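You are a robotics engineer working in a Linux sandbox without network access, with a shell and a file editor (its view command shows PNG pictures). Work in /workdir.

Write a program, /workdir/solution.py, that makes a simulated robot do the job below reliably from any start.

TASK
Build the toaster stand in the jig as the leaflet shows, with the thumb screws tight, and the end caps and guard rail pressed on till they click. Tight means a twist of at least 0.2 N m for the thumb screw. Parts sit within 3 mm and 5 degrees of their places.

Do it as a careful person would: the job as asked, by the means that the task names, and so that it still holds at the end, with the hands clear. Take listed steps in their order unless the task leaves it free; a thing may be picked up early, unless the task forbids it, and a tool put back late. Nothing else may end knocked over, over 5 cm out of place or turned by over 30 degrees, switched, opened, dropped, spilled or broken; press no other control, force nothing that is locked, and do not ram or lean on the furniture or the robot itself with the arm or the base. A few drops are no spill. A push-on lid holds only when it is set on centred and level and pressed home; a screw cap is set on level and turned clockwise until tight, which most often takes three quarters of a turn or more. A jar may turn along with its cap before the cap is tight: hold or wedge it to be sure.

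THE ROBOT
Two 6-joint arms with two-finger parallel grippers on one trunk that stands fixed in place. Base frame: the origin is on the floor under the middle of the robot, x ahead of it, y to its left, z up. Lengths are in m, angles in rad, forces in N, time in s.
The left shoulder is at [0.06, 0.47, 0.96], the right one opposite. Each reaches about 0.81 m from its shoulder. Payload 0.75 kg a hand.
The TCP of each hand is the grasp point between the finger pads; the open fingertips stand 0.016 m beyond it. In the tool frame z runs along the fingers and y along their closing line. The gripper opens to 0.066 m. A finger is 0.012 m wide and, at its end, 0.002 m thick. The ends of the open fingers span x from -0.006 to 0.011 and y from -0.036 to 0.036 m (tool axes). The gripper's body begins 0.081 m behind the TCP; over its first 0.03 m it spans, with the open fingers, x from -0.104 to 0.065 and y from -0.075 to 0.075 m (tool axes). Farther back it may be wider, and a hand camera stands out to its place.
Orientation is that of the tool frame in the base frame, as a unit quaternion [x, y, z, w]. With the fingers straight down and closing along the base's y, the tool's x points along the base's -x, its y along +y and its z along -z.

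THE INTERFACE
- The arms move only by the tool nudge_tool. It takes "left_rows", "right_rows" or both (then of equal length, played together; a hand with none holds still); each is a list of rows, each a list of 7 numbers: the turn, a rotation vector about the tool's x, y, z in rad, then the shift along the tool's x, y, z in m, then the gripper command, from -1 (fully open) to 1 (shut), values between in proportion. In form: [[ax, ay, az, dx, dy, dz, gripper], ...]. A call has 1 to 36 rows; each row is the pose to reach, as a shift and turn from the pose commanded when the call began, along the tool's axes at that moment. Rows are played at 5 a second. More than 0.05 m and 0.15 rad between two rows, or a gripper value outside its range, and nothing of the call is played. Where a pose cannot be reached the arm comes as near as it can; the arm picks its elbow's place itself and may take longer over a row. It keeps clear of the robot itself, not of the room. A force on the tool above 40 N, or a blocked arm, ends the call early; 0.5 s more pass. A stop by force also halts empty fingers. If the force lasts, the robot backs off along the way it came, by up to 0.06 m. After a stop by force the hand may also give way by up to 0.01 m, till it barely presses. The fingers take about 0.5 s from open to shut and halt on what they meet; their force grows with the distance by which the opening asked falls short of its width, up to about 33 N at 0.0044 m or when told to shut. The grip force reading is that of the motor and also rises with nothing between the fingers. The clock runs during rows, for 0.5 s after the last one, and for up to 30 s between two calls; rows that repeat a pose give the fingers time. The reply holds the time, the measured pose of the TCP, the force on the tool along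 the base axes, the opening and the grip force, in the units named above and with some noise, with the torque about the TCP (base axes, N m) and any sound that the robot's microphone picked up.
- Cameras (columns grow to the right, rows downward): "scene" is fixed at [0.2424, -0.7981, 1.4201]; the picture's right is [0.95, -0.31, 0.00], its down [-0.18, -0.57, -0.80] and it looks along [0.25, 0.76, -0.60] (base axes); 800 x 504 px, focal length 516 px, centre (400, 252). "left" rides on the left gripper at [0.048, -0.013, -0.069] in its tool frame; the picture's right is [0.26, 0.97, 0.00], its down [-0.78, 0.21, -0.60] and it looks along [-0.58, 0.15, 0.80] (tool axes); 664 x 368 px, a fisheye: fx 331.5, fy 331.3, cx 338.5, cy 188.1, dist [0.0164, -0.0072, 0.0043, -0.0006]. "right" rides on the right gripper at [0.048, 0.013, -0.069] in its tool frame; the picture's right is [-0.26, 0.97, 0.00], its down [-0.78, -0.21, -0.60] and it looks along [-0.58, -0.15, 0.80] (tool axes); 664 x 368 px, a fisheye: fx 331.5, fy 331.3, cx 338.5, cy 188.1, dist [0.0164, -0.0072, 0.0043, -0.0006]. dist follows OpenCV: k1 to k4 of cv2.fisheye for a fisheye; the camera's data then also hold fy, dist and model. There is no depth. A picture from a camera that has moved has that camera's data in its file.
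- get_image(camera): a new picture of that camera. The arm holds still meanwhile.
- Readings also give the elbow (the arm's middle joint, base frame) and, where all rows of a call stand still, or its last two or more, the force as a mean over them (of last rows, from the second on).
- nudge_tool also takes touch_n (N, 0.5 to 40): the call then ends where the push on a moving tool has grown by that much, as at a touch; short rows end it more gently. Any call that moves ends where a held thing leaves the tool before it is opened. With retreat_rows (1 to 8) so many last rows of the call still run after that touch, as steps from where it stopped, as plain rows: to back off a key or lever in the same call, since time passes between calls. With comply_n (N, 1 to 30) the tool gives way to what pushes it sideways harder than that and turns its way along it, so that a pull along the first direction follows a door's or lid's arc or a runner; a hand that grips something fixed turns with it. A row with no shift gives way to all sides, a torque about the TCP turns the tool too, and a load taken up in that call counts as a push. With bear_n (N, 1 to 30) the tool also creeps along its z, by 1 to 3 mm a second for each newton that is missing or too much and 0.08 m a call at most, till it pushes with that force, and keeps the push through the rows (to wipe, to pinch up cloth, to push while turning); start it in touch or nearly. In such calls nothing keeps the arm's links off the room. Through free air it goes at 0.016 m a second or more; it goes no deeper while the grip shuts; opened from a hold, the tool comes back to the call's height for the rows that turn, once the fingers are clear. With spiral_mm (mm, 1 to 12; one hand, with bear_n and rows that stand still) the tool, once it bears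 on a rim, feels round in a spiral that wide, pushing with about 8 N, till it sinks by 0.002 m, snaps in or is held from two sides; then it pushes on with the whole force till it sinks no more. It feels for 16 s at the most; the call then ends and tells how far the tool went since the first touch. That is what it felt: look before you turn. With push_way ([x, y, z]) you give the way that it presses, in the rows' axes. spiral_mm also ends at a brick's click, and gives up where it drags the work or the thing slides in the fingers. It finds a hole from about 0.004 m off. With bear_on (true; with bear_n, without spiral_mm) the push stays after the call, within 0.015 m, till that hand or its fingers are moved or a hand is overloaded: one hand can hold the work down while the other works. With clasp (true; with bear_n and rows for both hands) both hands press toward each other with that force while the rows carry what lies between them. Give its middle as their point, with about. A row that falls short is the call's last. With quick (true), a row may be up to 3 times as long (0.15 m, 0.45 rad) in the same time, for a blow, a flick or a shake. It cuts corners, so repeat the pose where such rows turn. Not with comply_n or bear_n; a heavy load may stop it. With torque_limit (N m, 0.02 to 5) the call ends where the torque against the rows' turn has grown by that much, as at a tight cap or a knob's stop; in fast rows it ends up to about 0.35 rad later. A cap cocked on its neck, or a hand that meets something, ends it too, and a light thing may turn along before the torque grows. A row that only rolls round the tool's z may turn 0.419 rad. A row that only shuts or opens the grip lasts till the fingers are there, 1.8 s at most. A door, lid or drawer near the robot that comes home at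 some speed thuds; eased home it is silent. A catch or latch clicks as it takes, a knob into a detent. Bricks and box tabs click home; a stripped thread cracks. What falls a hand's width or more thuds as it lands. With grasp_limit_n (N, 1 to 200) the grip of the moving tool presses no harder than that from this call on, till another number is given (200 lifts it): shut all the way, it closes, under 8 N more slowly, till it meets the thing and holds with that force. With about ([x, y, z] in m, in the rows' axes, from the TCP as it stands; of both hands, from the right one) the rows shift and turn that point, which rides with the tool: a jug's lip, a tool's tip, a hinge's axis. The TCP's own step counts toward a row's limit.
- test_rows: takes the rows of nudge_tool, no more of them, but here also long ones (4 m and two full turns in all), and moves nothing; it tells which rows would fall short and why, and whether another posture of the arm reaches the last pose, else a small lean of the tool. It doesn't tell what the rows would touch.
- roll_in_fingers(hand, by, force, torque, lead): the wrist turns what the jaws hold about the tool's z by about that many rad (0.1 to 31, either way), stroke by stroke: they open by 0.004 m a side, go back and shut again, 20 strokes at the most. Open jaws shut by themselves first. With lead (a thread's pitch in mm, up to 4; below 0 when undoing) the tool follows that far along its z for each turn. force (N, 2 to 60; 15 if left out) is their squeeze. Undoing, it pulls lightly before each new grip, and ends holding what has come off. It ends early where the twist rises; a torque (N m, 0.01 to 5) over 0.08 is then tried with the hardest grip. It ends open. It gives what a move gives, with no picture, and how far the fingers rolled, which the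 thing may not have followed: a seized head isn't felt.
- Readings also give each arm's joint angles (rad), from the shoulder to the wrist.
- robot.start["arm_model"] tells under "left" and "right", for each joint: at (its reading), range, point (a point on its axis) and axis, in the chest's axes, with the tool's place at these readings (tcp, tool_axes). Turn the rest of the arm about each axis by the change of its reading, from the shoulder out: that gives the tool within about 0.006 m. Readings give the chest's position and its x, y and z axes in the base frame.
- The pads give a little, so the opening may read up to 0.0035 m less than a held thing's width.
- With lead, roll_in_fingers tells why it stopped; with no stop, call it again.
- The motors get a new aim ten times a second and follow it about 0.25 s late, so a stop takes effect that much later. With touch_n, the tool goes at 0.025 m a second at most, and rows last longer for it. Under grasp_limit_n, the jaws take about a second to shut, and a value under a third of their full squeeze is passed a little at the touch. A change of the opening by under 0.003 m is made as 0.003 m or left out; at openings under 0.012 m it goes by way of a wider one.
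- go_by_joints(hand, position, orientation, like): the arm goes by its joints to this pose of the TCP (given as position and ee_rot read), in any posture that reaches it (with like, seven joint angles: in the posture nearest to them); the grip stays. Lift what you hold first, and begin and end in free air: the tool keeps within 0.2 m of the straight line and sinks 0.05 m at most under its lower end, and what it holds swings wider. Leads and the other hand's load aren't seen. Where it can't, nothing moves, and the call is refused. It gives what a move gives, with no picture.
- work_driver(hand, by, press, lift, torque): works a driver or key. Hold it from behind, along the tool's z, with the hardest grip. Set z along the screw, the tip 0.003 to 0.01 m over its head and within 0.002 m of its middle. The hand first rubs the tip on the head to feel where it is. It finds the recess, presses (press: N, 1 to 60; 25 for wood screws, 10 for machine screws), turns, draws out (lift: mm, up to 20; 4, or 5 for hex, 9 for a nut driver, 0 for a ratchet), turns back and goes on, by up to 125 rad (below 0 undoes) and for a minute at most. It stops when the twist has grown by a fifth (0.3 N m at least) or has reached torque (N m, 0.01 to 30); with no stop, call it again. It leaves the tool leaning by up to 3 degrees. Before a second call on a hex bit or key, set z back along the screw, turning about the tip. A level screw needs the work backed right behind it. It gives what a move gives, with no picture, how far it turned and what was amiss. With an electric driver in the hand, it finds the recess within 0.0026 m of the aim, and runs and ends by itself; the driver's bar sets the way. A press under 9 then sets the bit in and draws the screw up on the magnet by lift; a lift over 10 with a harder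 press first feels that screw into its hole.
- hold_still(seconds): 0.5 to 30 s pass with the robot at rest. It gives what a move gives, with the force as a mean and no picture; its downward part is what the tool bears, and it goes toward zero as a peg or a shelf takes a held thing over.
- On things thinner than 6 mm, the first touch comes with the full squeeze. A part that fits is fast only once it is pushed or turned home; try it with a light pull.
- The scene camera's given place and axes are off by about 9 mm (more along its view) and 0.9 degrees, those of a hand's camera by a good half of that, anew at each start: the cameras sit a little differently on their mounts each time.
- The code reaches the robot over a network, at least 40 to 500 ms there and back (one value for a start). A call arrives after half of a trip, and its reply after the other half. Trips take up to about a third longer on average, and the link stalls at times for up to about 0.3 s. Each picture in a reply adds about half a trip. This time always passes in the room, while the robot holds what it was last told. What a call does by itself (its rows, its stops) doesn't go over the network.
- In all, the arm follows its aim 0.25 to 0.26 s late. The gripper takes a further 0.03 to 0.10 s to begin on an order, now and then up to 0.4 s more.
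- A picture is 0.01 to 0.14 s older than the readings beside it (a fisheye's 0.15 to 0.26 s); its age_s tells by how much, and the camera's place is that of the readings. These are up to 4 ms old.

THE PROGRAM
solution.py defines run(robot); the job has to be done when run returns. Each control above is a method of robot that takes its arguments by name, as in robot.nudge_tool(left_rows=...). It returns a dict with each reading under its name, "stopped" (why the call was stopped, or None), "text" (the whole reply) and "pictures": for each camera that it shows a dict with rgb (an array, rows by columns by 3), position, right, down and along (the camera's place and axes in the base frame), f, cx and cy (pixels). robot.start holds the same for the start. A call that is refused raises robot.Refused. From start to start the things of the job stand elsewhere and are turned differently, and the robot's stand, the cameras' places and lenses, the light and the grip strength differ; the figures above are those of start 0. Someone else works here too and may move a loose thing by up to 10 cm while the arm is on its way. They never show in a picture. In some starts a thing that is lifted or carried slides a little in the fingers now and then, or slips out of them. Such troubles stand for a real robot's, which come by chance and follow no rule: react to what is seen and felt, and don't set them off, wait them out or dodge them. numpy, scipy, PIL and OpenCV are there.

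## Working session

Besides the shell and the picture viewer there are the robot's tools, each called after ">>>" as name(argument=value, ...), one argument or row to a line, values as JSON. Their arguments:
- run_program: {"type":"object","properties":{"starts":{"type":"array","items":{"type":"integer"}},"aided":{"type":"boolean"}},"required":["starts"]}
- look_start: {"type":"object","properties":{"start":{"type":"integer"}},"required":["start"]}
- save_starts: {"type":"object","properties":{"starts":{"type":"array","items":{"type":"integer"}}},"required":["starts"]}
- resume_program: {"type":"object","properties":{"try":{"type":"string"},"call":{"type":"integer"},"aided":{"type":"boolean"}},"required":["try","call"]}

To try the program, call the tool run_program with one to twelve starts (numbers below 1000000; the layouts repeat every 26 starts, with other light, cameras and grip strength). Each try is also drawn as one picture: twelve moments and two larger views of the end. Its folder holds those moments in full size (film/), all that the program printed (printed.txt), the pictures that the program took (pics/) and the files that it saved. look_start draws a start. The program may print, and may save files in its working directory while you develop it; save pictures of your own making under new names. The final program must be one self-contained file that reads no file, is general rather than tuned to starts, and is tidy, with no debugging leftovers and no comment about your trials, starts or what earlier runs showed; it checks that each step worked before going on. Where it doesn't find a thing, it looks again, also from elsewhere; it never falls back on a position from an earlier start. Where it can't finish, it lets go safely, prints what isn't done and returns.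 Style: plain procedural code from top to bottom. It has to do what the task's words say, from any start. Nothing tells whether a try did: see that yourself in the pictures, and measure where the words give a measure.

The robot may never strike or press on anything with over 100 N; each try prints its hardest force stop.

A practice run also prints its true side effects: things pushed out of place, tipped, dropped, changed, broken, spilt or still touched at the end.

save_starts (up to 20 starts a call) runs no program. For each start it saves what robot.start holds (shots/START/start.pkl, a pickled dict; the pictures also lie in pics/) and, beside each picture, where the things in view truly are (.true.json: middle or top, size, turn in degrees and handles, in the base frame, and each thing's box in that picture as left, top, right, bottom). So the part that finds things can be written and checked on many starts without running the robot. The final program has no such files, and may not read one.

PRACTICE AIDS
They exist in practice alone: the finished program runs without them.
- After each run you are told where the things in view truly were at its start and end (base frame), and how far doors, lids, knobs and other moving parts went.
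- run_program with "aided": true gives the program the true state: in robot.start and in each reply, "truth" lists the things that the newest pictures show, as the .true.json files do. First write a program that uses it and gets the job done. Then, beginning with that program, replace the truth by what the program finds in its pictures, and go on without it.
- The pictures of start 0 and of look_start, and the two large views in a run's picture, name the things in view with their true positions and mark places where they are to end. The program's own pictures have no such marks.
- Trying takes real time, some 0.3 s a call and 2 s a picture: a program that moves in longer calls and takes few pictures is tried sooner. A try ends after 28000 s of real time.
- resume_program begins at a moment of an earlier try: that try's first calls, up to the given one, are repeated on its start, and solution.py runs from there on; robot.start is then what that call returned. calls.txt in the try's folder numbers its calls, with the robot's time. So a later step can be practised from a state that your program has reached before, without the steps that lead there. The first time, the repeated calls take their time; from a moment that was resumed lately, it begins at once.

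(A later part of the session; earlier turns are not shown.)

```bash
cd /workdir; cat src/a_base.py src/b_forms.py src/c_vision.py
```

```text
import itertools
import os

os.environ.setdefault("OPENBLAS_NUM_THREADS", "1")

from types import SimpleNamespace as Record

import cv2
import numpy as np
from scipy.spatial.distance import cdist
from scipy.spatial.transform import Rotation

cv2.setNumThreads(1)

MM = 0.001
DEG = np.pi / 180
HANDS = ("left", "right")
X, Y, Z = np.eye(3)
RANDOM = np.random.default_rng(0)
def trace(*a): pass  #D
def mark_point(*a): pass  #D


# ---------------------------------------------------------------- poses

def unit(v):
    v = np.asarray(v, float)
    return v / np.maximum(np.linalg.norm(v, axis=-1, keepdims=True), 1e-12)


def norm(v):
    return float(np.linalg.norm(v))


def skew(v):
    return np.array([[0, -v[2], v[1]], [v[2], 0, -v[0]], [-v[1], v[0], 0.0]])


def turn(rotvec):
    return cv2.Rodrigues(np.asarray(rotvec, float))[0]


def rotvec_of(R):
    return Rotation.from_matrix(R).as_rotvec()


def pose(p=(0, 0, 0), R=None):
    T = np.eye(4)
    T[:3, 3] = p
    if R is not None:
        T[:3, :3] = R
    return T


def inverse(T):
    return np.linalg.inv(T)


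def carry(T, points):
    return np.asarray(points, float) @ T[:3, :3].T + T[:3, 3]


def shifted(T, shift):
    return pose(T[:3, 3] + shift, T[:3, :3])


def turned(T, rotvec, about=None):
    """T turned in the base frame about a point, by default its own origin."""
    about = T[:3, 3] if about is None else np.asarray(about)
    R = turn(rotvec)
    return pose(about + R @ (T[:3, 3] - about), R @ T[:3, :3])


def moved(T, step):
    """T after a step: a turn about its origin and a shift, in the base frame."""
    return pose(T[:3, 3] + step[3:], turn(step[:3]) @ T[:3, :3])


def step_between(A, B):
    return np.concatenate([rotvec_of(B[:3, :3] @ A[:3, :3].T), B[:3, 3] - A[:3, 3]])


def step_at(source, target):
    """Matrix that restates a small step about one point as a step about another."""
    M = np.eye(6)
    M[3:, :3] = -skew(np.asarray(target) - source)
    return M


def both(R):
    M = np.zeros((6, 6))
    M[:3, :3] = M[3:, 3:] = R
    return M


def yaw_of(T):
    return float(np.arctan2(T[1, 0], T[0, 0]))


def axes_from(z, y):
    """Axes with this z, and with y as near to the given one as it can be."""
    z = unit(z)
    x = unit(np.cross(y, z))
    return np.column_stack([x, np.cross(z, x), z])


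def any_axes(z):
    return axes_from(z, Y if abs(unit(z)[1]) < 0.9 else X)


# ---------------------------------------------------------------- shapes (sizes in mm)

def loft(bottom, top, tone):
    """Convex piece between two outlines with the same number of corners."""
    n = len(bottom)
    corners = np.vstack([bottom, top]).astype(float) * MM
    faces = [list(range(n)), list(range(n, 2 * n))]
    faces += [[i, (i + 1) % n, n + (i + 1) % n, n + i] for i in range(n)]
    middle = corners.mean(0)
    planes = []
    for face in faces:
        c = corners[face] - corners[face].mean(0)
        normal = unit(np.cross(c, np.roll(c, -1, 0)).sum(0))
        normal *= np.sign(normal @ (corners[face].mean(0) - middle))
        planes.append([*normal, (corners[face] @ normal).mean()])
    planes = np.array(planes)
    edges = []
    for i in range(n):
        j = (i + 1) % n
        edges += [(i, j, 0, 2 + i), (n + i, n + j, 1, 2 + i), (i, n + i, 2 + (i - 1) % n, 2 + i)]
    lines = [(corners[a], corners[b], planes[f, :3], planes[g, :3]) for a, b, f, g in edges]
    return Record(corners=corners, planes=planes, lines=lines, tone=tone, rounding=0.0, smooth=False)


def oblong(x, y, half_x, half_y, z):
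    return [(x + a * half_x, y + b * half_y, z) for a, b in ((-1, -1), (1, -1), (1, 1), (-1, 1))]


def box(x, y, half_x, half_y, low, high, tone):
    return loft(oblong(x, y, half_x, half_y, low), oblong(x, y, half_x, half_y, high), tone)


def circle(centre, radius, axis=Z, n=20):
    a = np.arange(n) * 2 * np.pi / n
    return np.asarray(centre) + radius * np.column_stack([np.cos(a), np.sin(a), 0 * a]) @ any_axes(axis).T


def rod(a, b, radius, tone, end_radius=None, n=20):
    axis = np.subtract(b, a)
    piece = loft(circle(a, radius, axis, n), circle(b, end_radius or radius, axis, n), tone)
    piece.rounding, piece.smooth = radius * MM if norm(axis[:2]) == 0 else 0.0, tone != "brass"
    return piece


def mark(outline, normal=Z, closed=True):
    """Outline drawn on a face, such as the rim of a hole."""
    c = np.asarray(outline, float) * MM
    lines = [(a, b, normal, normal) for a, b in zip(c, np.roll(c, -1, 0) if closed else c[1:])]
    return Record(corners=c, planes=None, lines=lines, tone="mark", smooth=False)


TONES = ("mark", "dark", "orange", "teal", "brass", "white", "steel", "wood", "plain")
TONE_WEIGHTS = np.array([0, 0.7, 4, 2, 1, 0.5, 0, 0.7, 0])


def scattered(points, count):
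    """Some of the points, as far from each other as can be."""
    chosen, gaps = [], np.linalg.norm(points - points.mean(0), axis=1)
    for _ in range(count):
        chosen.append(points[gaps.argmax()])
        gaps = np.minimum(gaps if len(chosen) > 1 else 9, np.linalg.norm(points - chosen[-1], axis=1))
    return np.array(chosen, np.float32)


def shape(pieces, pitch=1.0):
    """Points along the edges of the pieces, and the planes that bound them."""
    solids = [p for p in pieces if p.planes is not None]
    rows = []
    for piece in pieces:
        own = []
        for a, b, left, right in piece.lines if piece.tone != "plain" else []:
            n = max(1, int(norm(b - a) / (pitch * MM) + 0.4))
            at = a + (np.arange(n)[:, None] + 0.5) / n * (b - a)
            rest = [*unit(b - a), *left, *right, norm(b - a) / n, TONES.index(piece.tone),
                    piece.smooth or 0.8 < left @ right < 0.999]
            own.append(np.hstack([at, np.tile(rest, (n, 1))]))
        if own:
            own = np.vstack(own)
            for other in solids:
                if other is not piece and piece.planes is not None:
                    inside = (own[:, :3] @ other.planes[:, :3].T < other.planes[:, 3] - 0.02 * MM).all(1)
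                    own = own[~inside]
            rows.append(own)
    rows = np.vstack(rows) if rows else np.zeros((0, 15))
    planes = np.zeros((len(solids), 12, 4))
    for i, piece in enumerate(solids):
        sides = len(piece.planes) - 2
        kept = [0, 1] + [2 + k * sides // 10 for k in range(10)]
        planes[i] = piece.planes[kept]
    middles = np.array([p.corners.mean(0) for p in solids])
    radii = np.array([np.linalg.norm(p.corners - m, axis=1).max() for p, m in zip(solids, middles)])
    corners = np.vstack([p.corners for p in pieces])
    boxes = np.array([[*(p.corners.min(0) + p.corners.max(0)) / 2, *np.ptp(p.corners, axis=0) / 2, p.rounding] for p in solids])
    centre = np.average(boxes[:, :3], 0, boxes[:, 3:6].prod(1)) if solids else None
    return Record(points=rows[:, :3], tangents=rows[:, 3:6], left=rows[:, 6:9], right=rows[:, 9:12],
                  pitch=rows[:, 12], tone=rows[:, 13].astype(int), smooth=rows[:, 14] > 0,
                  rank=(np.arange(len(rows)) * 0.618034) % 1, planes=planes, middles=middles, radii=radii, centre=centre,
                  corners=corners, boxes=boxes.astype(np.float32), low=corners.min(0), high=corners.max(0),
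                  balls=np.pad(scattered(rows[:, :3], 100), ((0, 0), (0, 1))) if len(rows) else None)


def middle_of(form, T):
    return carry(T, (form.low + form.high) / 2)


def placed_planes(form, T):
    normals = form.planes[..., :3] @ T[:3, :3].T
    return np.concatenate([normals, form.planes[..., 3:] + (normals @ T[:3, 3])[..., None]], -1)


def gather(placed):
    """The convex pieces of several placed shapes in one record."""
    if not placed:
        return Record(planes=np.zeros((0, 12, 4)), middles=np.zeros((0, 3)), radii=np.zeros(0))
    return Record(planes=np.concatenate([placed_planes(f, T) for f, T in placed]),
                  middles=np.vstack([carry(T, f.middles) for f, T in placed]),
                  radii=np.concatenate([f.radii for f, _ in placed]))


def joined(*records):
    return Record(**{name: np.concatenate([getattr(record, name) for record in records]) for name in vars(records[0])})


def crossings(eye, rays, length, pieces, margin):
    """How far each ray goes before it enters a piece, grown by the margin; its length if it enters none."""
    to = pieces.middles - eye
    along = rays @ to.T
    reach = pieces.radii + max(margin, 0) * 3
    near = ((to ** 2).sum(1) - along ** 2 < reach ** 2) & (along - reach < length[:, None]) & (along > -reach)
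    i, k = np.nonzero(near)
    room = (pieces.planes[..., 3] + margin - pieces.planes[..., :3] @ eye)[k]
    rate = np.einsum("nfc,nc->nf", pieces.planes[k, :, :3], rays[i])
    at = room / np.where(np.abs(rate) < 1e-9, 1e-9, rate)
    enter = np.where(rate <= -1e-9, at, 0).max(1)
    leave = np.where(rate > -1e-9, at, 9).min(1)
    out = length.copy()
    np.minimum.at(out, i[enter < leave], enter[enter < leave])
    return out


def hidden(eye, points, pieces, margin):
    """Which points lie behind a piece, grown by the margin, as seen from the eye."""
    length = np.linalg.norm(points - eye, axis=1)
    return crossings(eye, unit(points - eye), length, pieces, margin) < length - 0.5 * MM - 2 * max(margin, 0)


# ---------------------------------------------------------------- the things (sizes in mm, z up)

TABLE = 0.74
SIDES = (-1, 1)
SMALL = ("cap", "screw", "hook")
POST_X, FRAME_Y = 102.5, 140
SOCKETS = np.array([(x * POST_X, y * FRAME_Y, 30) for x in SIDES for y in SIDES]) * MM
BRACE_X = (60, 0, -60)
SCREW_X = 45
BUSH_X, BUSH_Y = 77, 100
POCKET_X, POCKET_PITCH = -98.3, 50


def wire(path, radius, tone="steel"):
    return [rod(a, b, radius, tone) for a, b in zip(path, path[1:])]


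def jig_pieces():
    pieces = [box(0, 0, 125, 170, 0, 12, "steel")]
    for x in SIDES:
        for y in SIDES:
            pieces += [box(x * POST_X, y * FRAME_Y, 14, 14, 12, 48, "orange"),
                       mark(oblong(x * POST_X, y * FRAME_Y, 10.2, 10.2, 48))]
    return pieces


def frame_pieces():
    """The posts stand on z = 0 and the tabs point along y."""
    pieces = [box(x * POST_X, 0, 7.5, 7.5, 0, 205, "dark") for x in SIDES]
    pieces += [box(0, 0, 96, 7.47, low, low + 15, "dark") for low in (46, 155)]
    for x in BRACE_X:
        pieces += [box(x, 16.7, 8, 9.3, 46, 49, "dark"), rod((x, 20, 49), (x, 20, 62), 3, "steel"),
                   rod((x, 20, 62), (x, 20, 67), 3, "steel", 1)]
    pieces += [rod((0, 0, 170), (0, 0, 177), 4, "steel"), rod((0, 0, 177), (0, 0, 182), 4, "steel", 1.3)]
    return pieces + [mark(circle((x * SCREW_X, 0, 170), 3.3)) for x in SIDES]


def brace_pieces():
    return [box(0, 0, 129, 7.5, -7.5, 7.5, "dark")] + [mark(circle((x * 120, 0, 7.5), 3.5)) for x in SIDES]


def shelf_pieces():
    """The pockets are on the side of -x."""
    pieces = [box(0, 0, 91.9, 167.9, 0.1, 4, "dark")]
    for side in SIDES:
        pieces += [box(side * 91, 0, 1, 168, 0, 18, "dark"), box(0, side * 167, 91.97, 1, 0, 18, "dark"),
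                   rod((BUSH_X, side * BUSH_Y, 4), (BUSH_X, side * BUSH_Y, 17), 5.7, "steel")]
        pieces += [mark(circle((x * SCREW_X, side * FRAME_Y, 4), 3.8 if x else 4.4)) for x in (-1, 0, 1)]
    for k in range(-2, 3):
        pieces += [box(POCKET_X, k * POCKET_PITCH, 6.3, 8.5, 4, 18, "steel"),
                   mark(oblong(POCKET_X, k * POCKET_PITCH, 4.4, 6.6, 18))]
    return pieces


def screw_pieces():
    """The collar's underside is at z = 0."""
    return [rod((0, 0, 15), (0, 0, 27), 12.6, "brass"), rod((0, 0, 0), (0, 0, 15), 7, "steel"),
            rod((0, 0, -12), (0, 0, 0), 3, "steel")]


def rail_pieces():
    bend = [(88 + 12 * np.cos(a), 0, 49 + 12 * np.sin(a)) for a in np.linspace(0, np.pi / 2, 4)]
    half = [(100, 0, 0)] + bend
    return wire(half + [(-x, y, z) for x, y, z in half[::-1]], 3)


def hook_pieces():
    """The tab hangs from the origin; the wire is on the side of -x."""
    bend = [(-21 + 10 * np.cos(a), 0, -32 - 10 * np.sin(a)) for a in np.linspace(0, np.pi, 7)]
    return [box(-5, 0, 9.6, 6.9, 0, 13, "white"), box(0, 0, 2.7, 5.1, -16.5, 0, "white"),
            *wire([(-11, 0, 0), *bend, (-31, 0, -24)], 1.5)]


def frame_tray_pieces():
    pieces = [box(0, 30.5, 150, 134.5, 0, 8.3, "wood")]
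    for x in SIDES:
        pieces += [box(x * POST_X, y, 14, 14, 8.3, 28, "wood") for y in (-9, -74)]
        pieces.append(box(x * 80, 98, 4, 55, 8.3, 16.5, "wood"))
    return pieces


def shelf_tray_pieces():
    bushes = [rod((x * BUSH_Y, 143, 8.3), (x * BUSH_Y, 143, 29), 8, "wood") for x in SIDES]
    return [box(0, 28, 175, 135, 0, 8.3, "wood")] + bushes + [box(x * 90, 6.5, 5, 85, 8.3, 20.3, "wood") for x in SIDES]


def small_tray_pieces():
    pieces = [box(32, 0, 55, 175, 0, 8.3, "wood"), box(81.5, 0, 4, 125, 8.3, 58.5, "wood")]
    pieces += [box(71.2, k * POCKET_PITCH, 6.3, 8.5, 44.5, 58.5, "wood") for k in range(-2, 3)]
    return pieces + [rod((0, 153 - 46.3 * k, 8.3), (0, 153 - 46.3 * k, 22.7), 10, "wood") for k in range(4)]


def finger_pieces(side):
    """One finger in the tool's axes, with its tip at y = 0."""
    sections = [(16, -0.3, 9.4, 0, 2.1), (-37, -18.6, 19.8, 5.3, 24), (-41, -20, 26, 5.7, 26),
                (-50, -23, 29.5, 6, 28), (-81, -25, 24, 6, 34)]
    rings = [oblong((a + b) / 2, side * (c + d) / 2, (b - a) / 2, (d - c) / 2, z) for z, a, b, c, d in sections]
    return [loft(a, b, "plain") for a, b in zip(rings, rings[1:])]


def finger_lines(side):
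    """The edges of a finger that its own camera sees."""
    lines = [((9.7, 3, 13.4), (18.2, 20.6, -28)), ((8, 0.1, 16), (1.2, 0, 16)), ((-0.9, 0.2, 14.2), (-19.3, 5.1, -39)),
             ((4.1, 2.2, -5.6), (10.6, 5.4, -38.2)), ((1.8, 2.2, -5.9), (-8.9, 5.1, -36.3))]
    return [mark(np.multiply(line, (1, side, 1)), unit(X - Z), closed=False) for line in lines]


def hand_pieces():
    return [box(0, 0, 30, 75, -108, -81, "plain"), box(0, 0, 28, 32, -215, -108, "plain"),
            box(-80, 0, 24, 22, -132, -86, "plain"), box(-45, 0, 20, 22, -135, -105, "plain")]


FORMS = {
    "jig": shape(jig_pieces(), 1.5),
    "frame": shape(frame_pieces(), 1.5),
    "brace": shape(brace_pieces(), 1.5),
    "shelf": shape(shelf_pieces(), 1.5),
    "screw": shape(screw_pieces(), 0.8),
    "cap": shape([box(0, 0, 10.9, 10.9, 0, 18, "teal"), mark(oblong(0, 0, 8, 8, 0), -Z)], 0.8),
    "rail": shape(rail_pieces(), 1.5),
    "hook": shape(hook_pieces(), 0.8),
    "frame tray": shape(frame_tray_pieces(), 2),
    "shelf tray": shape(shelf_tray_pieces(), 2),
    "small tray": shape(small_tray_pieces(), 2),
    "stand": shape([box(0, 0, 180, 600, 0, 840, "plain")] + [box(60, y * 470, 75, 75, 840, 1000, "plain") for y in SIDES]),
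    "hand": shape(hand_pieces()),
    "link": shape([box(0, 0, 32, 32, -10, 300, "plain")]),
}
BRACE_HOLES = shape([mark(circle((x * 120, 0, z * 7.5), 3.5), z * Z) for x in SIDES for z in SIDES], 0.5)
FINGER_HULLS = {side: shape(finger_pieces(side)) for side in SIDES}
FINGER_LINES = {side: shape(finger_lines(side), 0.5) for side in SIDES}


# ---------------------------------------------------------------- pictures

MAPS, NUMBERS = {}, itertools.count()


def project(view, local):
    """Pixels of points given in the camera's frame."""
    if view.dist is None:
        flat = local[..., :2] / np.maximum(local[..., 2:], 1e-3)
    else:
        r = np.sqrt(local[..., :1] ** 2 + local[..., 1:2] ** 2) + 1e-9
        angle = np.arctan2(r, local[..., 2:])
        a2 = np.minimum(angle, 1.4) ** 2
        k = view.dist.tolist()
        flat = local[..., :2] * (angle / r * (1 + a2 * (k[0] + a2 * (k[1] + a2 * (k[2] + a2 * k[3])))))
    return flat * view.focal.astype(flat.dtype) + view.centre.astype(flat.dtype)


def pixels_of(view, points):
    return project(view, (np.asarray(points) - view.pose[:3, 3]) @ view.pose[:3, :3])


def rays_of(view, pixels):
    flat = (np.atleast_2d(pixels).astype(float) - view.centre) / view.focal
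    if view.dist is None:
        local = unit(np.column_stack([flat, np.ones(len(flat))]))
    else:
        r = np.maximum(np.linalg.norm(flat, axis=1), 1e-9)
        angle, k = r.copy(), view.dist
        for _ in range(4):
            a2 = angle ** 2
            angle = r / (1 + a2 * (k[0] + a2 * (k[1] + a2 * (k[2] + a2 * k[3]))))
        local = np.column_stack([flat * (np.sin(angle) / r)[:, None], np.cos(angle)])
    return local @ view.pose[:3, :3].T


def in_picture(view, pixels, border=3):
    h, w = view.rgb.shape[:2]
    inside = (pixels > border).all(-1) & (pixels[..., 0] < w - 1 - border) & (pixels[..., 1] < h - 1 - border)
    if view.dist is not None:
        inside &= np.linalg.norm((pixels - view.centre) / view.focal, axis=-1) < 1.06
    return inside


def read_at(image, pixels):
    shape_in = pixels.shape[:-1]
    flat = pixels.reshape(-1, 2).astype(np.float32)
    count = len(flat)
    flat = np.vstack([flat, np.zeros((-count % 512 + 512, 2), np.float32)]).reshape(-1, 512, 2)
    out = cv2.remap(image, flat, None, cv2.INTER_LINEAR, borderMode=cv2.BORDER_REPLICATE)
    return out.reshape(-1, *image.shape[2:])[:count].reshape(*shape_in, *image.shape[2:])


def make_view(camera, picture):
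    fisheye = picture.get("model") == "fisheye"
    view = Record(camera=camera, rgb=np.asarray(picture["rgb"]), number=next(NUMBERS), fits={},
                  focal=np.array([picture["f"], picture.get("fy", picture["f"])], float),
                  centre=np.array([picture["cx"], picture["cy"]], float),
                  dist=np.array(picture["dist"], float) if fisheye else None,
                  pose=pose(picture["position"], axes_from(picture["along"], picture["down"])))
    if not fisheye:
        view.centre -= 0.5
    return view


def kept(make):
    """Keep the latest maps that a function has made of pictures."""
    def fetch(view, *details):
        key = (make, view.number, *details)
        MAPS[key] = MAPS.pop(key) if key in MAPS else make(view, *details)
        while sum(maps.nbytes for maps in MAPS.values()) > 60e6:
            del MAPS[next(iter(MAPS))]
        return MAPS[key]
    return fetch


def packed(maps, blur=0):
    """Maps in hundredths; blurred ones need only every second pixel."""
    return np.array([np.round((m[::2, ::2] if blur > 1 else m) * 100).astype(np.int8) for m in maps])


def blurred(image, blur):
    return cv2.GaussianBlur(image.astype(np.float32), (0, 0), blur)


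@kept
def image_of(view):
    return blurred(view.rgb, 0.7)


def contrast(slope, level):
    """Edge strength from 0 to 1; the same step counts for more in the dark."""
    power = (slope ** 2).mean(-1)
    return power / (power + (0.9 + 0.022 * level) ** 2)


def ramp(value, low, high):
    return np.clip((value - low) / (high - low), 0, 1)


@kept
def thin_edges(view):
    """For eight directions, the strength of the edges that run that way, in hundredths."""
    image = image_of(view)
    gx, gy = (cv2.Sobel(image, cv2.CV_32F, a, 1 - a, scale=1 / 8) for a in (1, 0))
    xx, yy, xy = (cv2.transform(product, np.full((1, 3), 1 / 3)) for product in (gx * gx, gy * gy, gx * gy))
    angle, size = 0.5 * np.arctan2(2 * xy, xx - yy), np.sqrt(xx + yy)
    grid = np.stack(np.meshgrid(np.arange(size.shape[1]), np.arange(size.shape[0])), -1).astype(np.float32)
    way = np.stack([np.cos(angle), np.sin(angle)], -1)
    ridge = size > 0.5
    for sign in SIDES:
        ridge &= size >= cv2.remap(size, grid + sign * way, None, cv2.INTER_LINEAR)
    strength = contrast(size[ridge, None] * 0.7, image[ridge].mean(-1))
    maps = np.zeros((8, *size.shape), np.int8)
    maps[:, ridge] = packed(strength * np.cos(angle[ridge] - np.arange(8)[:, None] * np.pi / 8) ** 16)
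    return maps


@kept
def edge_maps(view, blur):
    """For eight directions, how near each pixel is to an edge that runs that way; about 0 on average."""
    near = [np.minimum(blurred(thin, blur) * 0.025 * blur, 1) for thin in thin_edges(view)]
    return packed((m - 0.7 * cv2.blur(m, (int(8 * blur + 9),) * 2) for m in near), blur)


@kept
def tone_maps(view, blur):
    """For each tone, how well each pixel has it; steel has no colour and is known by its edges."""
    if blur:
        return packed((blurred(m, blur) / 100 for m in tone_maps(view, 0)), blur)
    image = blurred(view.rgb, 1)
    level, logs = cv2.transform(image, np.full((1, 3), 1 / 3)), np.log(image + 8)
    red, yellow = logs[..., 0] - logs[..., 1], logs[..., 1] - logs[..., 2]
    few = np.stack([red, yellow, level], -1)[::5, ::5].reshape(-1, 3)
    few = few[few[:, 2] >= np.percentile(few[:, 2], 60)]
    colour = np.hypot(few[:, 0], few[:, 1])
    pale = np.median(few[colour <= max(0.2, np.percentile(colour, 20))], 0)
    red, yellow, level = red - pale[0], yellow - pale[1], level / max(pale[2], 1)
    lit, colour = ramp(level, 0.12, 0.2), np.hypot(red, yellow)
    edges = np.minimum(blurred(thin_edges(view).sum(0), 2) / 32, 1)
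    maps = {"dark": ramp(level, 0.62, 0.42) * ramp(colour, 0.32, 0.2),
            "orange": ramp(red, 0.27, 0.37) * ramp(yellow, 0.15, 0.3) * lit,
            "teal": ramp(red, -0.15, -0.3) * lit,
            "brass": ramp(yellow - 1.6 * np.maximum(red, 0.05), 0.08, 0.18) * lit,
            "white": ramp(colour, 0.2, 0.1) * ramp(level, 0.45, 0.65) * np.minimum(blurred(edges, 5) * 4, 1),
            "steel": edges,
            "wood": ramp(red, 0.04, 0.1) * ramp(red, 0.34, 0.27) * ramp(yellow, 0.1, 0.18) * lit}
    return packed(maps.get(tone, 0 * level) for tone in TONES)


def look_up(make, view, blur, layer, pixels):
    maps, pixels = make(view, blur), pixels / 2 if blur > 1 else pixels
    u = np.clip(pixels[..., 0] + 0.5, 0, maps.shape[2] - 1).astype(np.int32)
    v = np.clip(pixels[..., 1] + 0.5, 0, maps.shape[1] - 1).astype(np.int32)
    return maps.ravel()[(layer * maps.shape[1] + v) * maps.shape[2] + u] * np.float32(0.01)


def outline(view, form, T, blockers=None, fingers=None, spacing=3.0, hulls=True):
    """The visible edge points of a placed shape, with their pixels and how these move with it."""
    eye = view.pose[:3, 3]
    to = form.points - carry(inverse(T), eye)
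    distance = np.linalg.norm(to, axis=1)
    left, right = (to * form.left).sum(1) / distance, (to * form.right).sum(1) / distance
    rim = left * right < 0
    keep = rim | ((left < -0.05) & (right < -0.05) & ~form.smooth)
    across = np.linalg.norm(np.cross(to, form.tangents), axis=1) / distance
    keep &= form.rank < form.pitch * across / distance * view.focal[0] / spacing
    index = np.nonzero(keep)[0]
    points = carry(T, form.points[index])
    local = (points - eye) @ view.pose[:3, :3]
    pixels = project(view, local)
    keep = in_picture(view, pixels) & (local[:, 2] > 0.01)
    for pieces, margin in ((blockers, -0.15 * MM), (fingers, 0.8 * MM)):
        if pieces is not None and keep.any():
            keep[keep] = ~hidden(eye, points[keep], pieces, margin)
    index, points, local, pixels = index[keep], points[keep], local[keep], pixels[keep]
    slope = np.stack([project(view, local + 1e-5 * axis) - pixels for axis in view.pose[:3, :3]], -1) / 1e-5
    along = unit(np.einsum("nij,nj->ni", slope, form.tangents[index] @ T[:3, :3].T))
    normal = np.column_stack([-along[:, 1], along[:, 0]])
    outward = np.einsum("nij,nj->ni", slope, (form.left + form.right)[index] @ T[:3, :3].T)
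    normal *= np.where((normal * outward).sum(1) < 0, -1, 1)[:, None]
    lever = (points - T[:3, 3])[:, None, :]
    motion = np.concatenate([np.cross(lever, slope), slope], -1)
    return Record(index=index, points=points, pixels=pixels, normal=normal, motion=motion, slope=slope,
                  rate=np.einsum("ni,nij->nj", normal, motion), rim=rim[index], tone=form.tone[index])


def find_edges(view, line, reach):
    """For each point of an outline the few strongest edges across it: their offsets and strengths."""
    offsets = np.arange(-reach - 1, reach + 1.25, 0.5)
    along = np.column_stack([-line.normal[:, 1], line.normal[:, 0]])[:, None]
    at = line.pixels[:, None] + offsets[None, :, None] * line.normal[:, None]
    colours = sum(read_at(image_of(view), at + side * along) for side in (-1, 0, 1)) / 3
    slope = colours[:, 2:] - colours[:, :-2]
    size = np.sqrt((slope ** 2).mean(-1))
    strength = contrast(slope, colours[:, 1:-1].mean(-1))
    dark = (line.tone == TONES.index("dark")) & line.rim
    strength *= np.where(dark[:, None] & (slope.sum(-1) < 0), 0.25, 1)
    coloured = TONE_WEIGHTS[line.tone] > 1
    inside = look_up(tone_maps, view, 0, line.tone[:, None], at[:, 1:-1] - 2.5 * line.normal[:, None]) if coloured.any() else 0
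    strength *= np.where(coloured[:, None], 0.15 + 0.85 * inside, 1)
    before, middle, after = size[:, :-2], size[:, 1:-1], size[:, 2:]
    strength = np.where((middle >= before) & (middle > after), strength[:, 1:-1], 0)
    place = offsets[2:-2] + 0.25 * (before - after) / np.minimum(before - 2 * middle + after, -1e-6)
    best = np.argsort(-strength, 1)[:, :4]
    line.found = np.clip(np.take_along_axis(place, best, 1), -reach - 1, reach + 1)
    line.strength = np.take_along_axis(strength, best, 1)


def pull_of(line, shift, blur):
    """Where the edges near each point draw it, and how firmly."""
    near = line.strength * np.exp(-0.5 * ((line.found - shift[:, None]) / blur) ** 2)
    total = near.sum(1)
    return (near * line.found).sum(1) / np.maximum(total, 1e-9), total / (total + 0.25)


def map_score(view, line, pixels, blur):
    layer = np.round(np.arctan2(line.normal[:, 1], line.normal[:, 0]) / (np.pi / 8)).astype(int) % 8
    score = look_up(edge_maps, view, blur, layer, pixels) @ np.where(line.rim, 1.0, 0.6)
    weight = TONE_WEIGHTS[line.tone] * line.rim
    pixels, across, tone = pixels[:, weight > 0], (blur + 1) * line.normal[weight > 0], line.tone[weight > 0]
    inside, outside = (look_up(tone_maps, view, blur, tone, pixels + side * across) for side in SIDES)
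    return score + (inside - 0.6 * outside) @ weight[weight > 0]


def search(sights, spread, count=1500):
    """The step, drawn from a spread, that lays the outlines best on their pictures' edges.

    A sight is a view, an outline and the matrix that maps the step to that outline's own step.
    """
    sights = [(view, line, line.motion @ M) for view, line, M in sights if len(line.index)]
    if not sights:
        return np.zeros(len(spread))
    values, vectors = np.linalg.eigh(spread)
    root = vectors * np.sqrt(np.maximum(values, 0))
    moves = [(motion @ root).astype(np.float32) for _, _, motion in sights]
    every = np.concatenate(moves).reshape(-1, len(spread))
    sizes, ways = np.linalg.eigh(every.T @ every / len(every) * 2)
    sizes = np.sqrt(np.maximum(sizes, 1e-9))
    total = sum(len(line.index) for _, line, _ in sights)
    tries = np.vstack([np.zeros(len(spread)), RANDOM.normal(size=(count, len(spread))) * 1.2])
    blurs = [b for b in (8, 4, 2) if b < sizes.max() * 0.7] + [2, 1, 1]
    for blur in blurs:
        score = -0.5 * (tries ** 2).sum(1) * (0.01 * total + 0.3)
        for (view, line, _), move in zip(sights, moves):
            pixels = line.pixels.astype(np.float32) + np.tensordot(tries.astype(np.float32), move, (1, 2))
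            score += map_score(view, line, pixels, blur)
        best = tries[np.argsort(-score)[:count // 40]]
        jitter = RANDOM.normal(size=(count // 2, len(spread))) * np.minimum(0.6, 0.6 * blur / sizes) @ ways.T
        tries = np.vstack([best, best[(RANDOM.random(count // 2) ** 2 * len(best)).astype(int)] + jitter])
    return root @ best[0]
```

```bash
cd /workdir; cat src/k_seats.py src/m_fasten.py
```

```text
# ---------------------------------------------------------------- where the parts belong

# For each kind: how deep it sinks from first touch to its seat, and the points of it that have to find their holes.
DEPTHS = {"frame": 0.036, "brace": 0.018, "shelf": 0.012, "screw": 0.012, "cap": 0.01, "rail": 0.013, "hook": 0.0165}
TIPS = {"frame": [(x * POST_X, 0, 0) for x in SIDES], "brace": [(x * 120, 0, -7.5) for x in SIDES],
        "shelf": [(0, y * FRAME_Y, 0) for y in SIDES], "screw": [(0, 0, -12)], "cap": oblong(0, 0, 8, 8, 0),
        "rail": [(x * BUSH_Y, 0, 0) for x in SIDES], "hook": oblong(0, 0, 2.7, 5.1, -16.5)}
HOOK_POINTS = np.array([(-14, 0, 7), (-13, 0, -12), (-21, 0, -42), (-31, 0, -25)]) * MM
RESTING = {"screw": 0.006, "cap": 0.001, "rail": 0.001}
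TURNS = {"brace": 2, "rail": 2, "cap": 4, "screw": 24}


def tips_of(kind):
    return np.multiply(TIPS[kind], MM)


def ends_of(kind, T):
    """For each tip of a long part at a pose, some points from there upward."""
    return [tip + np.outer((0.003, 0.015, 0.03), Z) for tip in carry(T, tips_of(kind))]


def seat(kind, name, base, at, yaw=0):
    """A place for a part on a base thing, in mm and degrees."""
    return Record(kind=kind, name=name, base=base, pose=pose(np.multiply(at, MM), turn(yaw * DEG * Z)), thing=None, pins=None,
                  turns=0, fast=False, turned=0.0, rest=RESTING.get(kind, 0.0) * ("tray" not in base.kind))


def mounted(kind):
    return [each.thing for each in world.seats if each.kind == kind and each.thing]


def seats_for(kind):
    """The places of one step of the leaflet, the farthest from the robot first."""
    jig, names = things_of("jig")[0], {-1: "right", 1: "left"}
    if kind == "frame":
        return [seat(kind, f"{names[y]} side frame", jig, (0, y * FRAME_Y, 12), 90 + 90 * y) for y in (1, -1)]
    frames = sorted(mounted("frame"), key=lambda frame: place(frame)[1, 3])
    if kind == "brace":
        seats = [seat(kind, f"{name} cross brace", jig, (x, 0, 68.5), 90) for name, x in zip(("back", "middle", "front"), BRACE_X)]
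        for each, x in zip(seats, BRACE_X):
            each.pins = [(frames[0], (x, 20, 56.5)), (frames[1], (-x, 20, 56.5))]
        return seats
    if kind == "shelf":
        seats = [seat(kind, "shelf", jig, (0, 0, 182))]
        seats[0].pins = [(frame, (0, 0, 170)) for frame in frames]
        return seats
    corners = [(x, y, f"{row} {names[y]}") for x, row in ((1, "back"), (-1, "front")) for y in SIDES]
    if kind == "cap":
        return [seat(kind, name + " end cap", frames[y > 0], (-y * x * POST_X, 0, 195)) for x, y, name in corners]
    shelf = mounted("shelf")[0]
    if kind == "screw":
        return [seat(kind, name + " thumb screw", shelf, (x * SCREW_X, y * FRAME_Y, 4)) for x, y, name in corners]
    if kind == "rail":
        return [seat(kind, "guard rail", shelf, (BUSH_X, 0, 4), 90)]
    return [seat(kind, f"hook {k + 3}", shelf, (POCKET_X, k * POCKET_PITCH, 18)) for k in range(-2, 3)]


def goal_of(seat, turns=0):
    """The pose of a part in its seat; a part that spans the frames goes by where their pins truly are."""
    T = place(seat.base) @ seat.pose
    if seat.pins:
        a, b = (carry(place(frame), np.multiply(point, MM)) for frame, point in seat.pins)
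        T = turned(pose((a + b) / 2, T[:3, :3]), np.cross(place(seat.base)[:3, 1], unit(b - a)))
    return T @ pose(R=turn(2 * np.pi * turns / TURNS.get(seat.kind, 1) * Z))


def ways_into(seats, cost=0.0):
    return [Record(pose=goal_of(seat, turns), seat=seat, turns=turns, cost=cost)
            for seat in seats for turns in range(TURNS.get(seat.kind, 1))]


def lodgings_for(thing, seats):
    """Other free places in which a part can be left standing, to be taken anew."""
    kind = thing.kind
    if thing.lodged or kind not in ("brace", *SMALL):
        return []
    places = [each for each in world.seats if each.kind == kind and not any(each is wanted for wanted in seats)]
    if kind in ("screw", "hook"):
        places += [seat(kind, "place in the tray", tray, at) for tray in things_of("small tray") for at in TRAY_PLACES[kind][2]]
    others = [(other.form, place(other)) for other in world.things if other.kind in (kind, *SMALL) and other is not thing]
    return ways_into([each for each in places if gaps_to(placed_balls(goal_of(each), thing.form.balls), others).min() > 5 * MM], 0.5)


def plan_for(thing, seats, shunned=()):
    if thing.kind == "screw" and not in_hand(thing):
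        thing.pose = thing.pose @ pose(R=turn(np.arctan2(-place(thing)[2, 0], place(thing)[2, 1]) * Z))
    goals = ways_into(seats) or stations_for(thing)
    plan = goals and plan_move(thing, goals, lodgings_for(thing, seats), shunned)
    if not plan and thing.kind == "shelf" and world.boldness > 1 and not in_hand(thing):
        return drawing_plan(thing, [place(thing), drawn_forth(place(thing))])
    return plan


# ---------------------------------------------------------------- screws

KNOB, KNOB_MARGIN, STROKE_STEP, PITCH, TIGHT = 0.0252, 0.006, 6 * DEG, 0.001, 0.2


def screw_frame(seat):
    """The seat of a screw, with the base's axes as far as the shelf is level."""
    T = goal_of(seat)
    return pose(T[:3, 3], axes_from(T[:3, 2], Y))


def stroke_poses(seat, grip, angles, height):
    return np.array([screw_frame(seat) @ pose(height * Z, turn(angle * Z)) @ grip for angle in angles])


def stroke_costs(arm, tools, screw):
    """How hard it is to have the open hand at each of a row of poses on a knob."""
    gaps = room_gap(hand_at(arm, tools, np.full(len(tools), KNOB + 2 * KNOB_MARGIN)), obstacles([screw]))
    return reach_cost(arm, 0, tools, raised(tools, 0.006), backed(tools, 0.02)) + 2 * ramp(gaps, 7 * MM, 0) + 9 * (gaps < 2 * MM)


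def stroke_plan(arm, seat):
    """The grip on a knob and the angles, clockwise, of the stroke that turns it fastest and with most ease."""
    angles, best = -np.arange(81) * STROKE_STEP, Record(merit=0)
    for grip, _, cost in pinches((0, 0, 21), X, -Z, KNOB / MM, range(-85, 86, 5), [7, 11]):
        tools = stroke_poses(seat, grip, angles, 0)
        costs = stroke_costs(arm, tools, seat.thing) + cost
        swings = np.abs(np.diff(readings_for(arm, tools), axis=0)).max(1)
        for first in range(60):
            for last in range(first + 1, first + 21):
                if max(costs[first], costs[last]) > 5 or swings[last - 1] > 0.4:
                    break
                merit = (last - first) / (1 + costs[first:last + 1].max()) / (4 + 1.2 * np.maximum(swings[first:last], 0.15).sum())
                if merit > best.merit:
                    best = Record(merit=merit, arm=arm, grip=grip, angles=angles[first:last + 1])
    return best


def swing(arm, poses, grip):
    """Shut or open the fingers, then go briskly through some poses; gives the twist about the upright at the end."""
    arm.grip = grip
    aims = aims_for(arm, paced(arm, readings_for(arm, poses), 2))
    return play(arm, np.vstack([arm.aim, aims, aims[-1]]), free=grip < 1, quick=True)[arm.name + "_wrist_torque"][2]


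def start_thread(arm, seat):
    """Turn a screw that has just been set in, as far as the hand comes with it."""
    axis = screw_frame(seat)
    tools = np.array([turned(arm.pose, -k * STROKE_STEP * axis[:3, 2], axis[:3, 3]) for k in range(21)])
    q = readings_for(arm, tools)
    easy = (stroke_costs(arm, tools, arm.held) < 4) & (gap_between(arm, q) > 0.02)
    count = np.cumprod(easy[1:] & (np.abs(np.diff(q, axis=0)).max(1) < 0.4)).sum()
    if count:
        follow(arm, paced(arm, readings_for(arm, raised(tools[:count + 1], -2 * MM))), free=False)
    seat.turned = count * STROKE_STEP


def return_stroke(arm, poses):
    swing(arm, poses[::-1], grip_for(KNOB + 2 * KNOB_MARGIN))
    across, along = off_target(arm, poses[0], [PADS], poses[0][:3, 2])
    if across > 2 * MM or abs(along) > 2.5 * MM:
        approach(arm, poses[0], 0, 1.2 * MM)


def twist_borne(arm, poses):
    """The most twist that the shut fingers put on a knob, over what the same steps take with open fingers."""
    felt = []
    for grip in (arm.grip, 1.0):
        felt.append([swing(arm, poses[k:k + 2], grip) for k in range(len(poses) - 1)])
        return_stroke(arm, poses)
    trace("twists", np.array(felt) * 10)  #D
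    return np.max(np.subtract(felt[1], felt[0]))


def tighten(seat):
    """Turn a screw stroke by stroke till it is down and the fingers, at their hardest grip, slip on its knob."""
    screw = seat.thing
    plan = max((stroke_plan(arm, seat) for arm in world.arms.values()), key=lambda each: each.merit)
    if not plan.merit:
        raise Trouble("it is out of reach")
    arm, twists = plan.arm, []
    trace("stroke", arm.name, plan.merit, plan.angles[[0, -1]] / DEG, np.arccos(-plan.grip[2, 2]) / DEG)  #D

    def poses():
        return stroke_poses(seat, plan.grip, plan.angles, max(RESTING["screw"] - PITCH * seat.turned / (2 * np.pi), 0))

    if gap_between(arm, readings_for(arm, poses())).min() < FAR:
        park(other_arm(arm))
    arm.grip = grip_for(KNOB + 2 * KNOB_MARGIN)
    go_to(arm, backed(poses()[0], BACK_OFF))
    look_at(arm.name, screw)
    if not (approach(arm, poses()[0], 0.02, 1.5 * MM) and approach(arm, poses()[0], 0, 1.2 * MM)):
        let_go(arm, KNOB + 2 * KNOB_MARGIN)
        raise Trouble("the fingers do not get to its knob")
    down, twist = 2 * np.pi * RESTING["screw"] / PITCH, 0
    for last in max(seat.turned, down) + np.array([1.2, 2.5, 4, 7]):
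        for _ in range(200):
            if seat.turned > last:
                break
            twists.append(swing(arm, raised(poses(), -1.5 * MM), 1.0))
            seat.turned += np.ptp(plan.angles)
            return_stroke(arm, poses())
            if len(twists) > 4 and min(twists[-2:]) > np.median(twists) + TIGHT:
                break
        trace("turned", seat.turned / 2 / np.pi, np.array(twists[-8:]) * 10, np.median(twists or [0]))  #D
        twist = twist_borne(arm, poses()[:6])
        if twist > TIGHT + 0.03:
            break
    glide(arm, backed(arm.pose, BACK_OFF))
    unsettle_stand()
    set_place(screw, raised(goal_of(seat), 0.003), size_of(1, (0.5, 0.5, 3)), seat.base)
    for watcher, far in ((arm, 0.16), (other_arm(arm), 0.2), (arm, 0.25)):
        if go_to_see(watcher, carry(goal_of(seat), (0, 0, 0.014)), 0.1, far, [carry(goal_of(seat), (0, 0, 0.2))], 10 * DEG):
            view = look_at(watcher.name, screw)
            trace("down?", view.fits[screw.name], height_over(screw, goal_of(seat)) / MM, twist, snap(view))  #D
            if shows(view, screw) and height_over(screw, goal_of(seat)) < 1.5 * MM:
                break
    else:
        seat.turned = down * (1 - height_over(screw, goal_of(seat)) / RESTING["screw"])
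        raise Trouble("it has not gone down")
    if twist < TIGHT:
        raise Trouble("it is not felt to be tight")
    seat.fast = True


# ---------------------------------------------------------------- push fits

def press(arm, point, forces):
    """Bear down on a point harder and harder till it clicks; the aims allow for the give of the joints."""
    q, clicks, height = arm.q, world.clicks, arm.pose[2, 3]
    give = SOFTNESS * torques_from(true_links(arm), Z, point)
    for force in forces:
        aim = np.clip(aims_for(arm, q[None])[0] - force * give, LOW - 0.1, HIGH)
        reply = play(arm, np.linspace(arm.aim, aim, 4)[[1, 2, 3, 3]], free=False)
        rd(arm, "press %d sunk %.1f" % (force, (height - arm.pose[2, 3]) / MM))  #D
        if world.clicks > clicks or reply["stopped"] or arm.pose[2, 3] < height - 7 * MM:
            break
    follow(arm, [arm.q, arm.q], free=False)
    unsettle_stand()
    return world.clicks > clicks


def press_on_top(seat):
    """Press a part home with the tips of the shut fingers."""
    thing = seat.thing
    top = np.array([0, 0, thing.form.high[2]])
    azimuths = range(0, 180, 10) if seat.kind == "cap" else range(-40, 41, 10)
    tilts = range(-80, 81, 10) if seat.kind == "cap" else (-75, -65, -55, 55, 65, 75)
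    tools = place(thing) @ [grip for a in azimuths for grip, _, _ in pinches(top / MM, turn(a * DEG * Z) @ X, -Z, 0, tilts, [12])]
    options = []
    for arm in world.arms.values():
        touching = tools.copy()
        for _ in range(12):
            touching[room_gap(hand_at(arm, touching, np.zeros(len(tools))), [(thing.form, place(thing))]) < 0, 2, 3] += MM
        costs = reach_cost(arm, 0, touching, raised(touching, 0.02), raised(touching, -0.03)) + RANDOM.random(len(tools))
        costs += room_cost(arm, raised(touching, -2 * MM), np.full(len(tools), -2 * MARGINS[-1]), 0.02, obstacles([thing]))[0]
        options.append((costs.min(), arm, touching[costs.argmin()]))
    cost, arm, T = min(options, key=lambda option: option[0])
    if not np.isfinite(cost):
        raise Trouble("it is out of reach")
    arm.grip, grip = 1.0, inverse(place(thing)) @ T
    go_to(arm, raised(T, 0.02))
    look_at(arm.name, thing)
    T = place(thing) @ grip
    bring(arm, raised(T, 0.004), [PADS], -Z, 1.2 * MM, 3)
    glide(arm, raised(T, -0.003), speed=0.15, free=False)
    seat.fast = press(arm, carry(place(thing), top), (15, 22, 29, 35, 40))
    glide(arm, raised(T, 0.03), free=False)
    if not seat.fast:
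        raise Trouble("it has not clicked")
```

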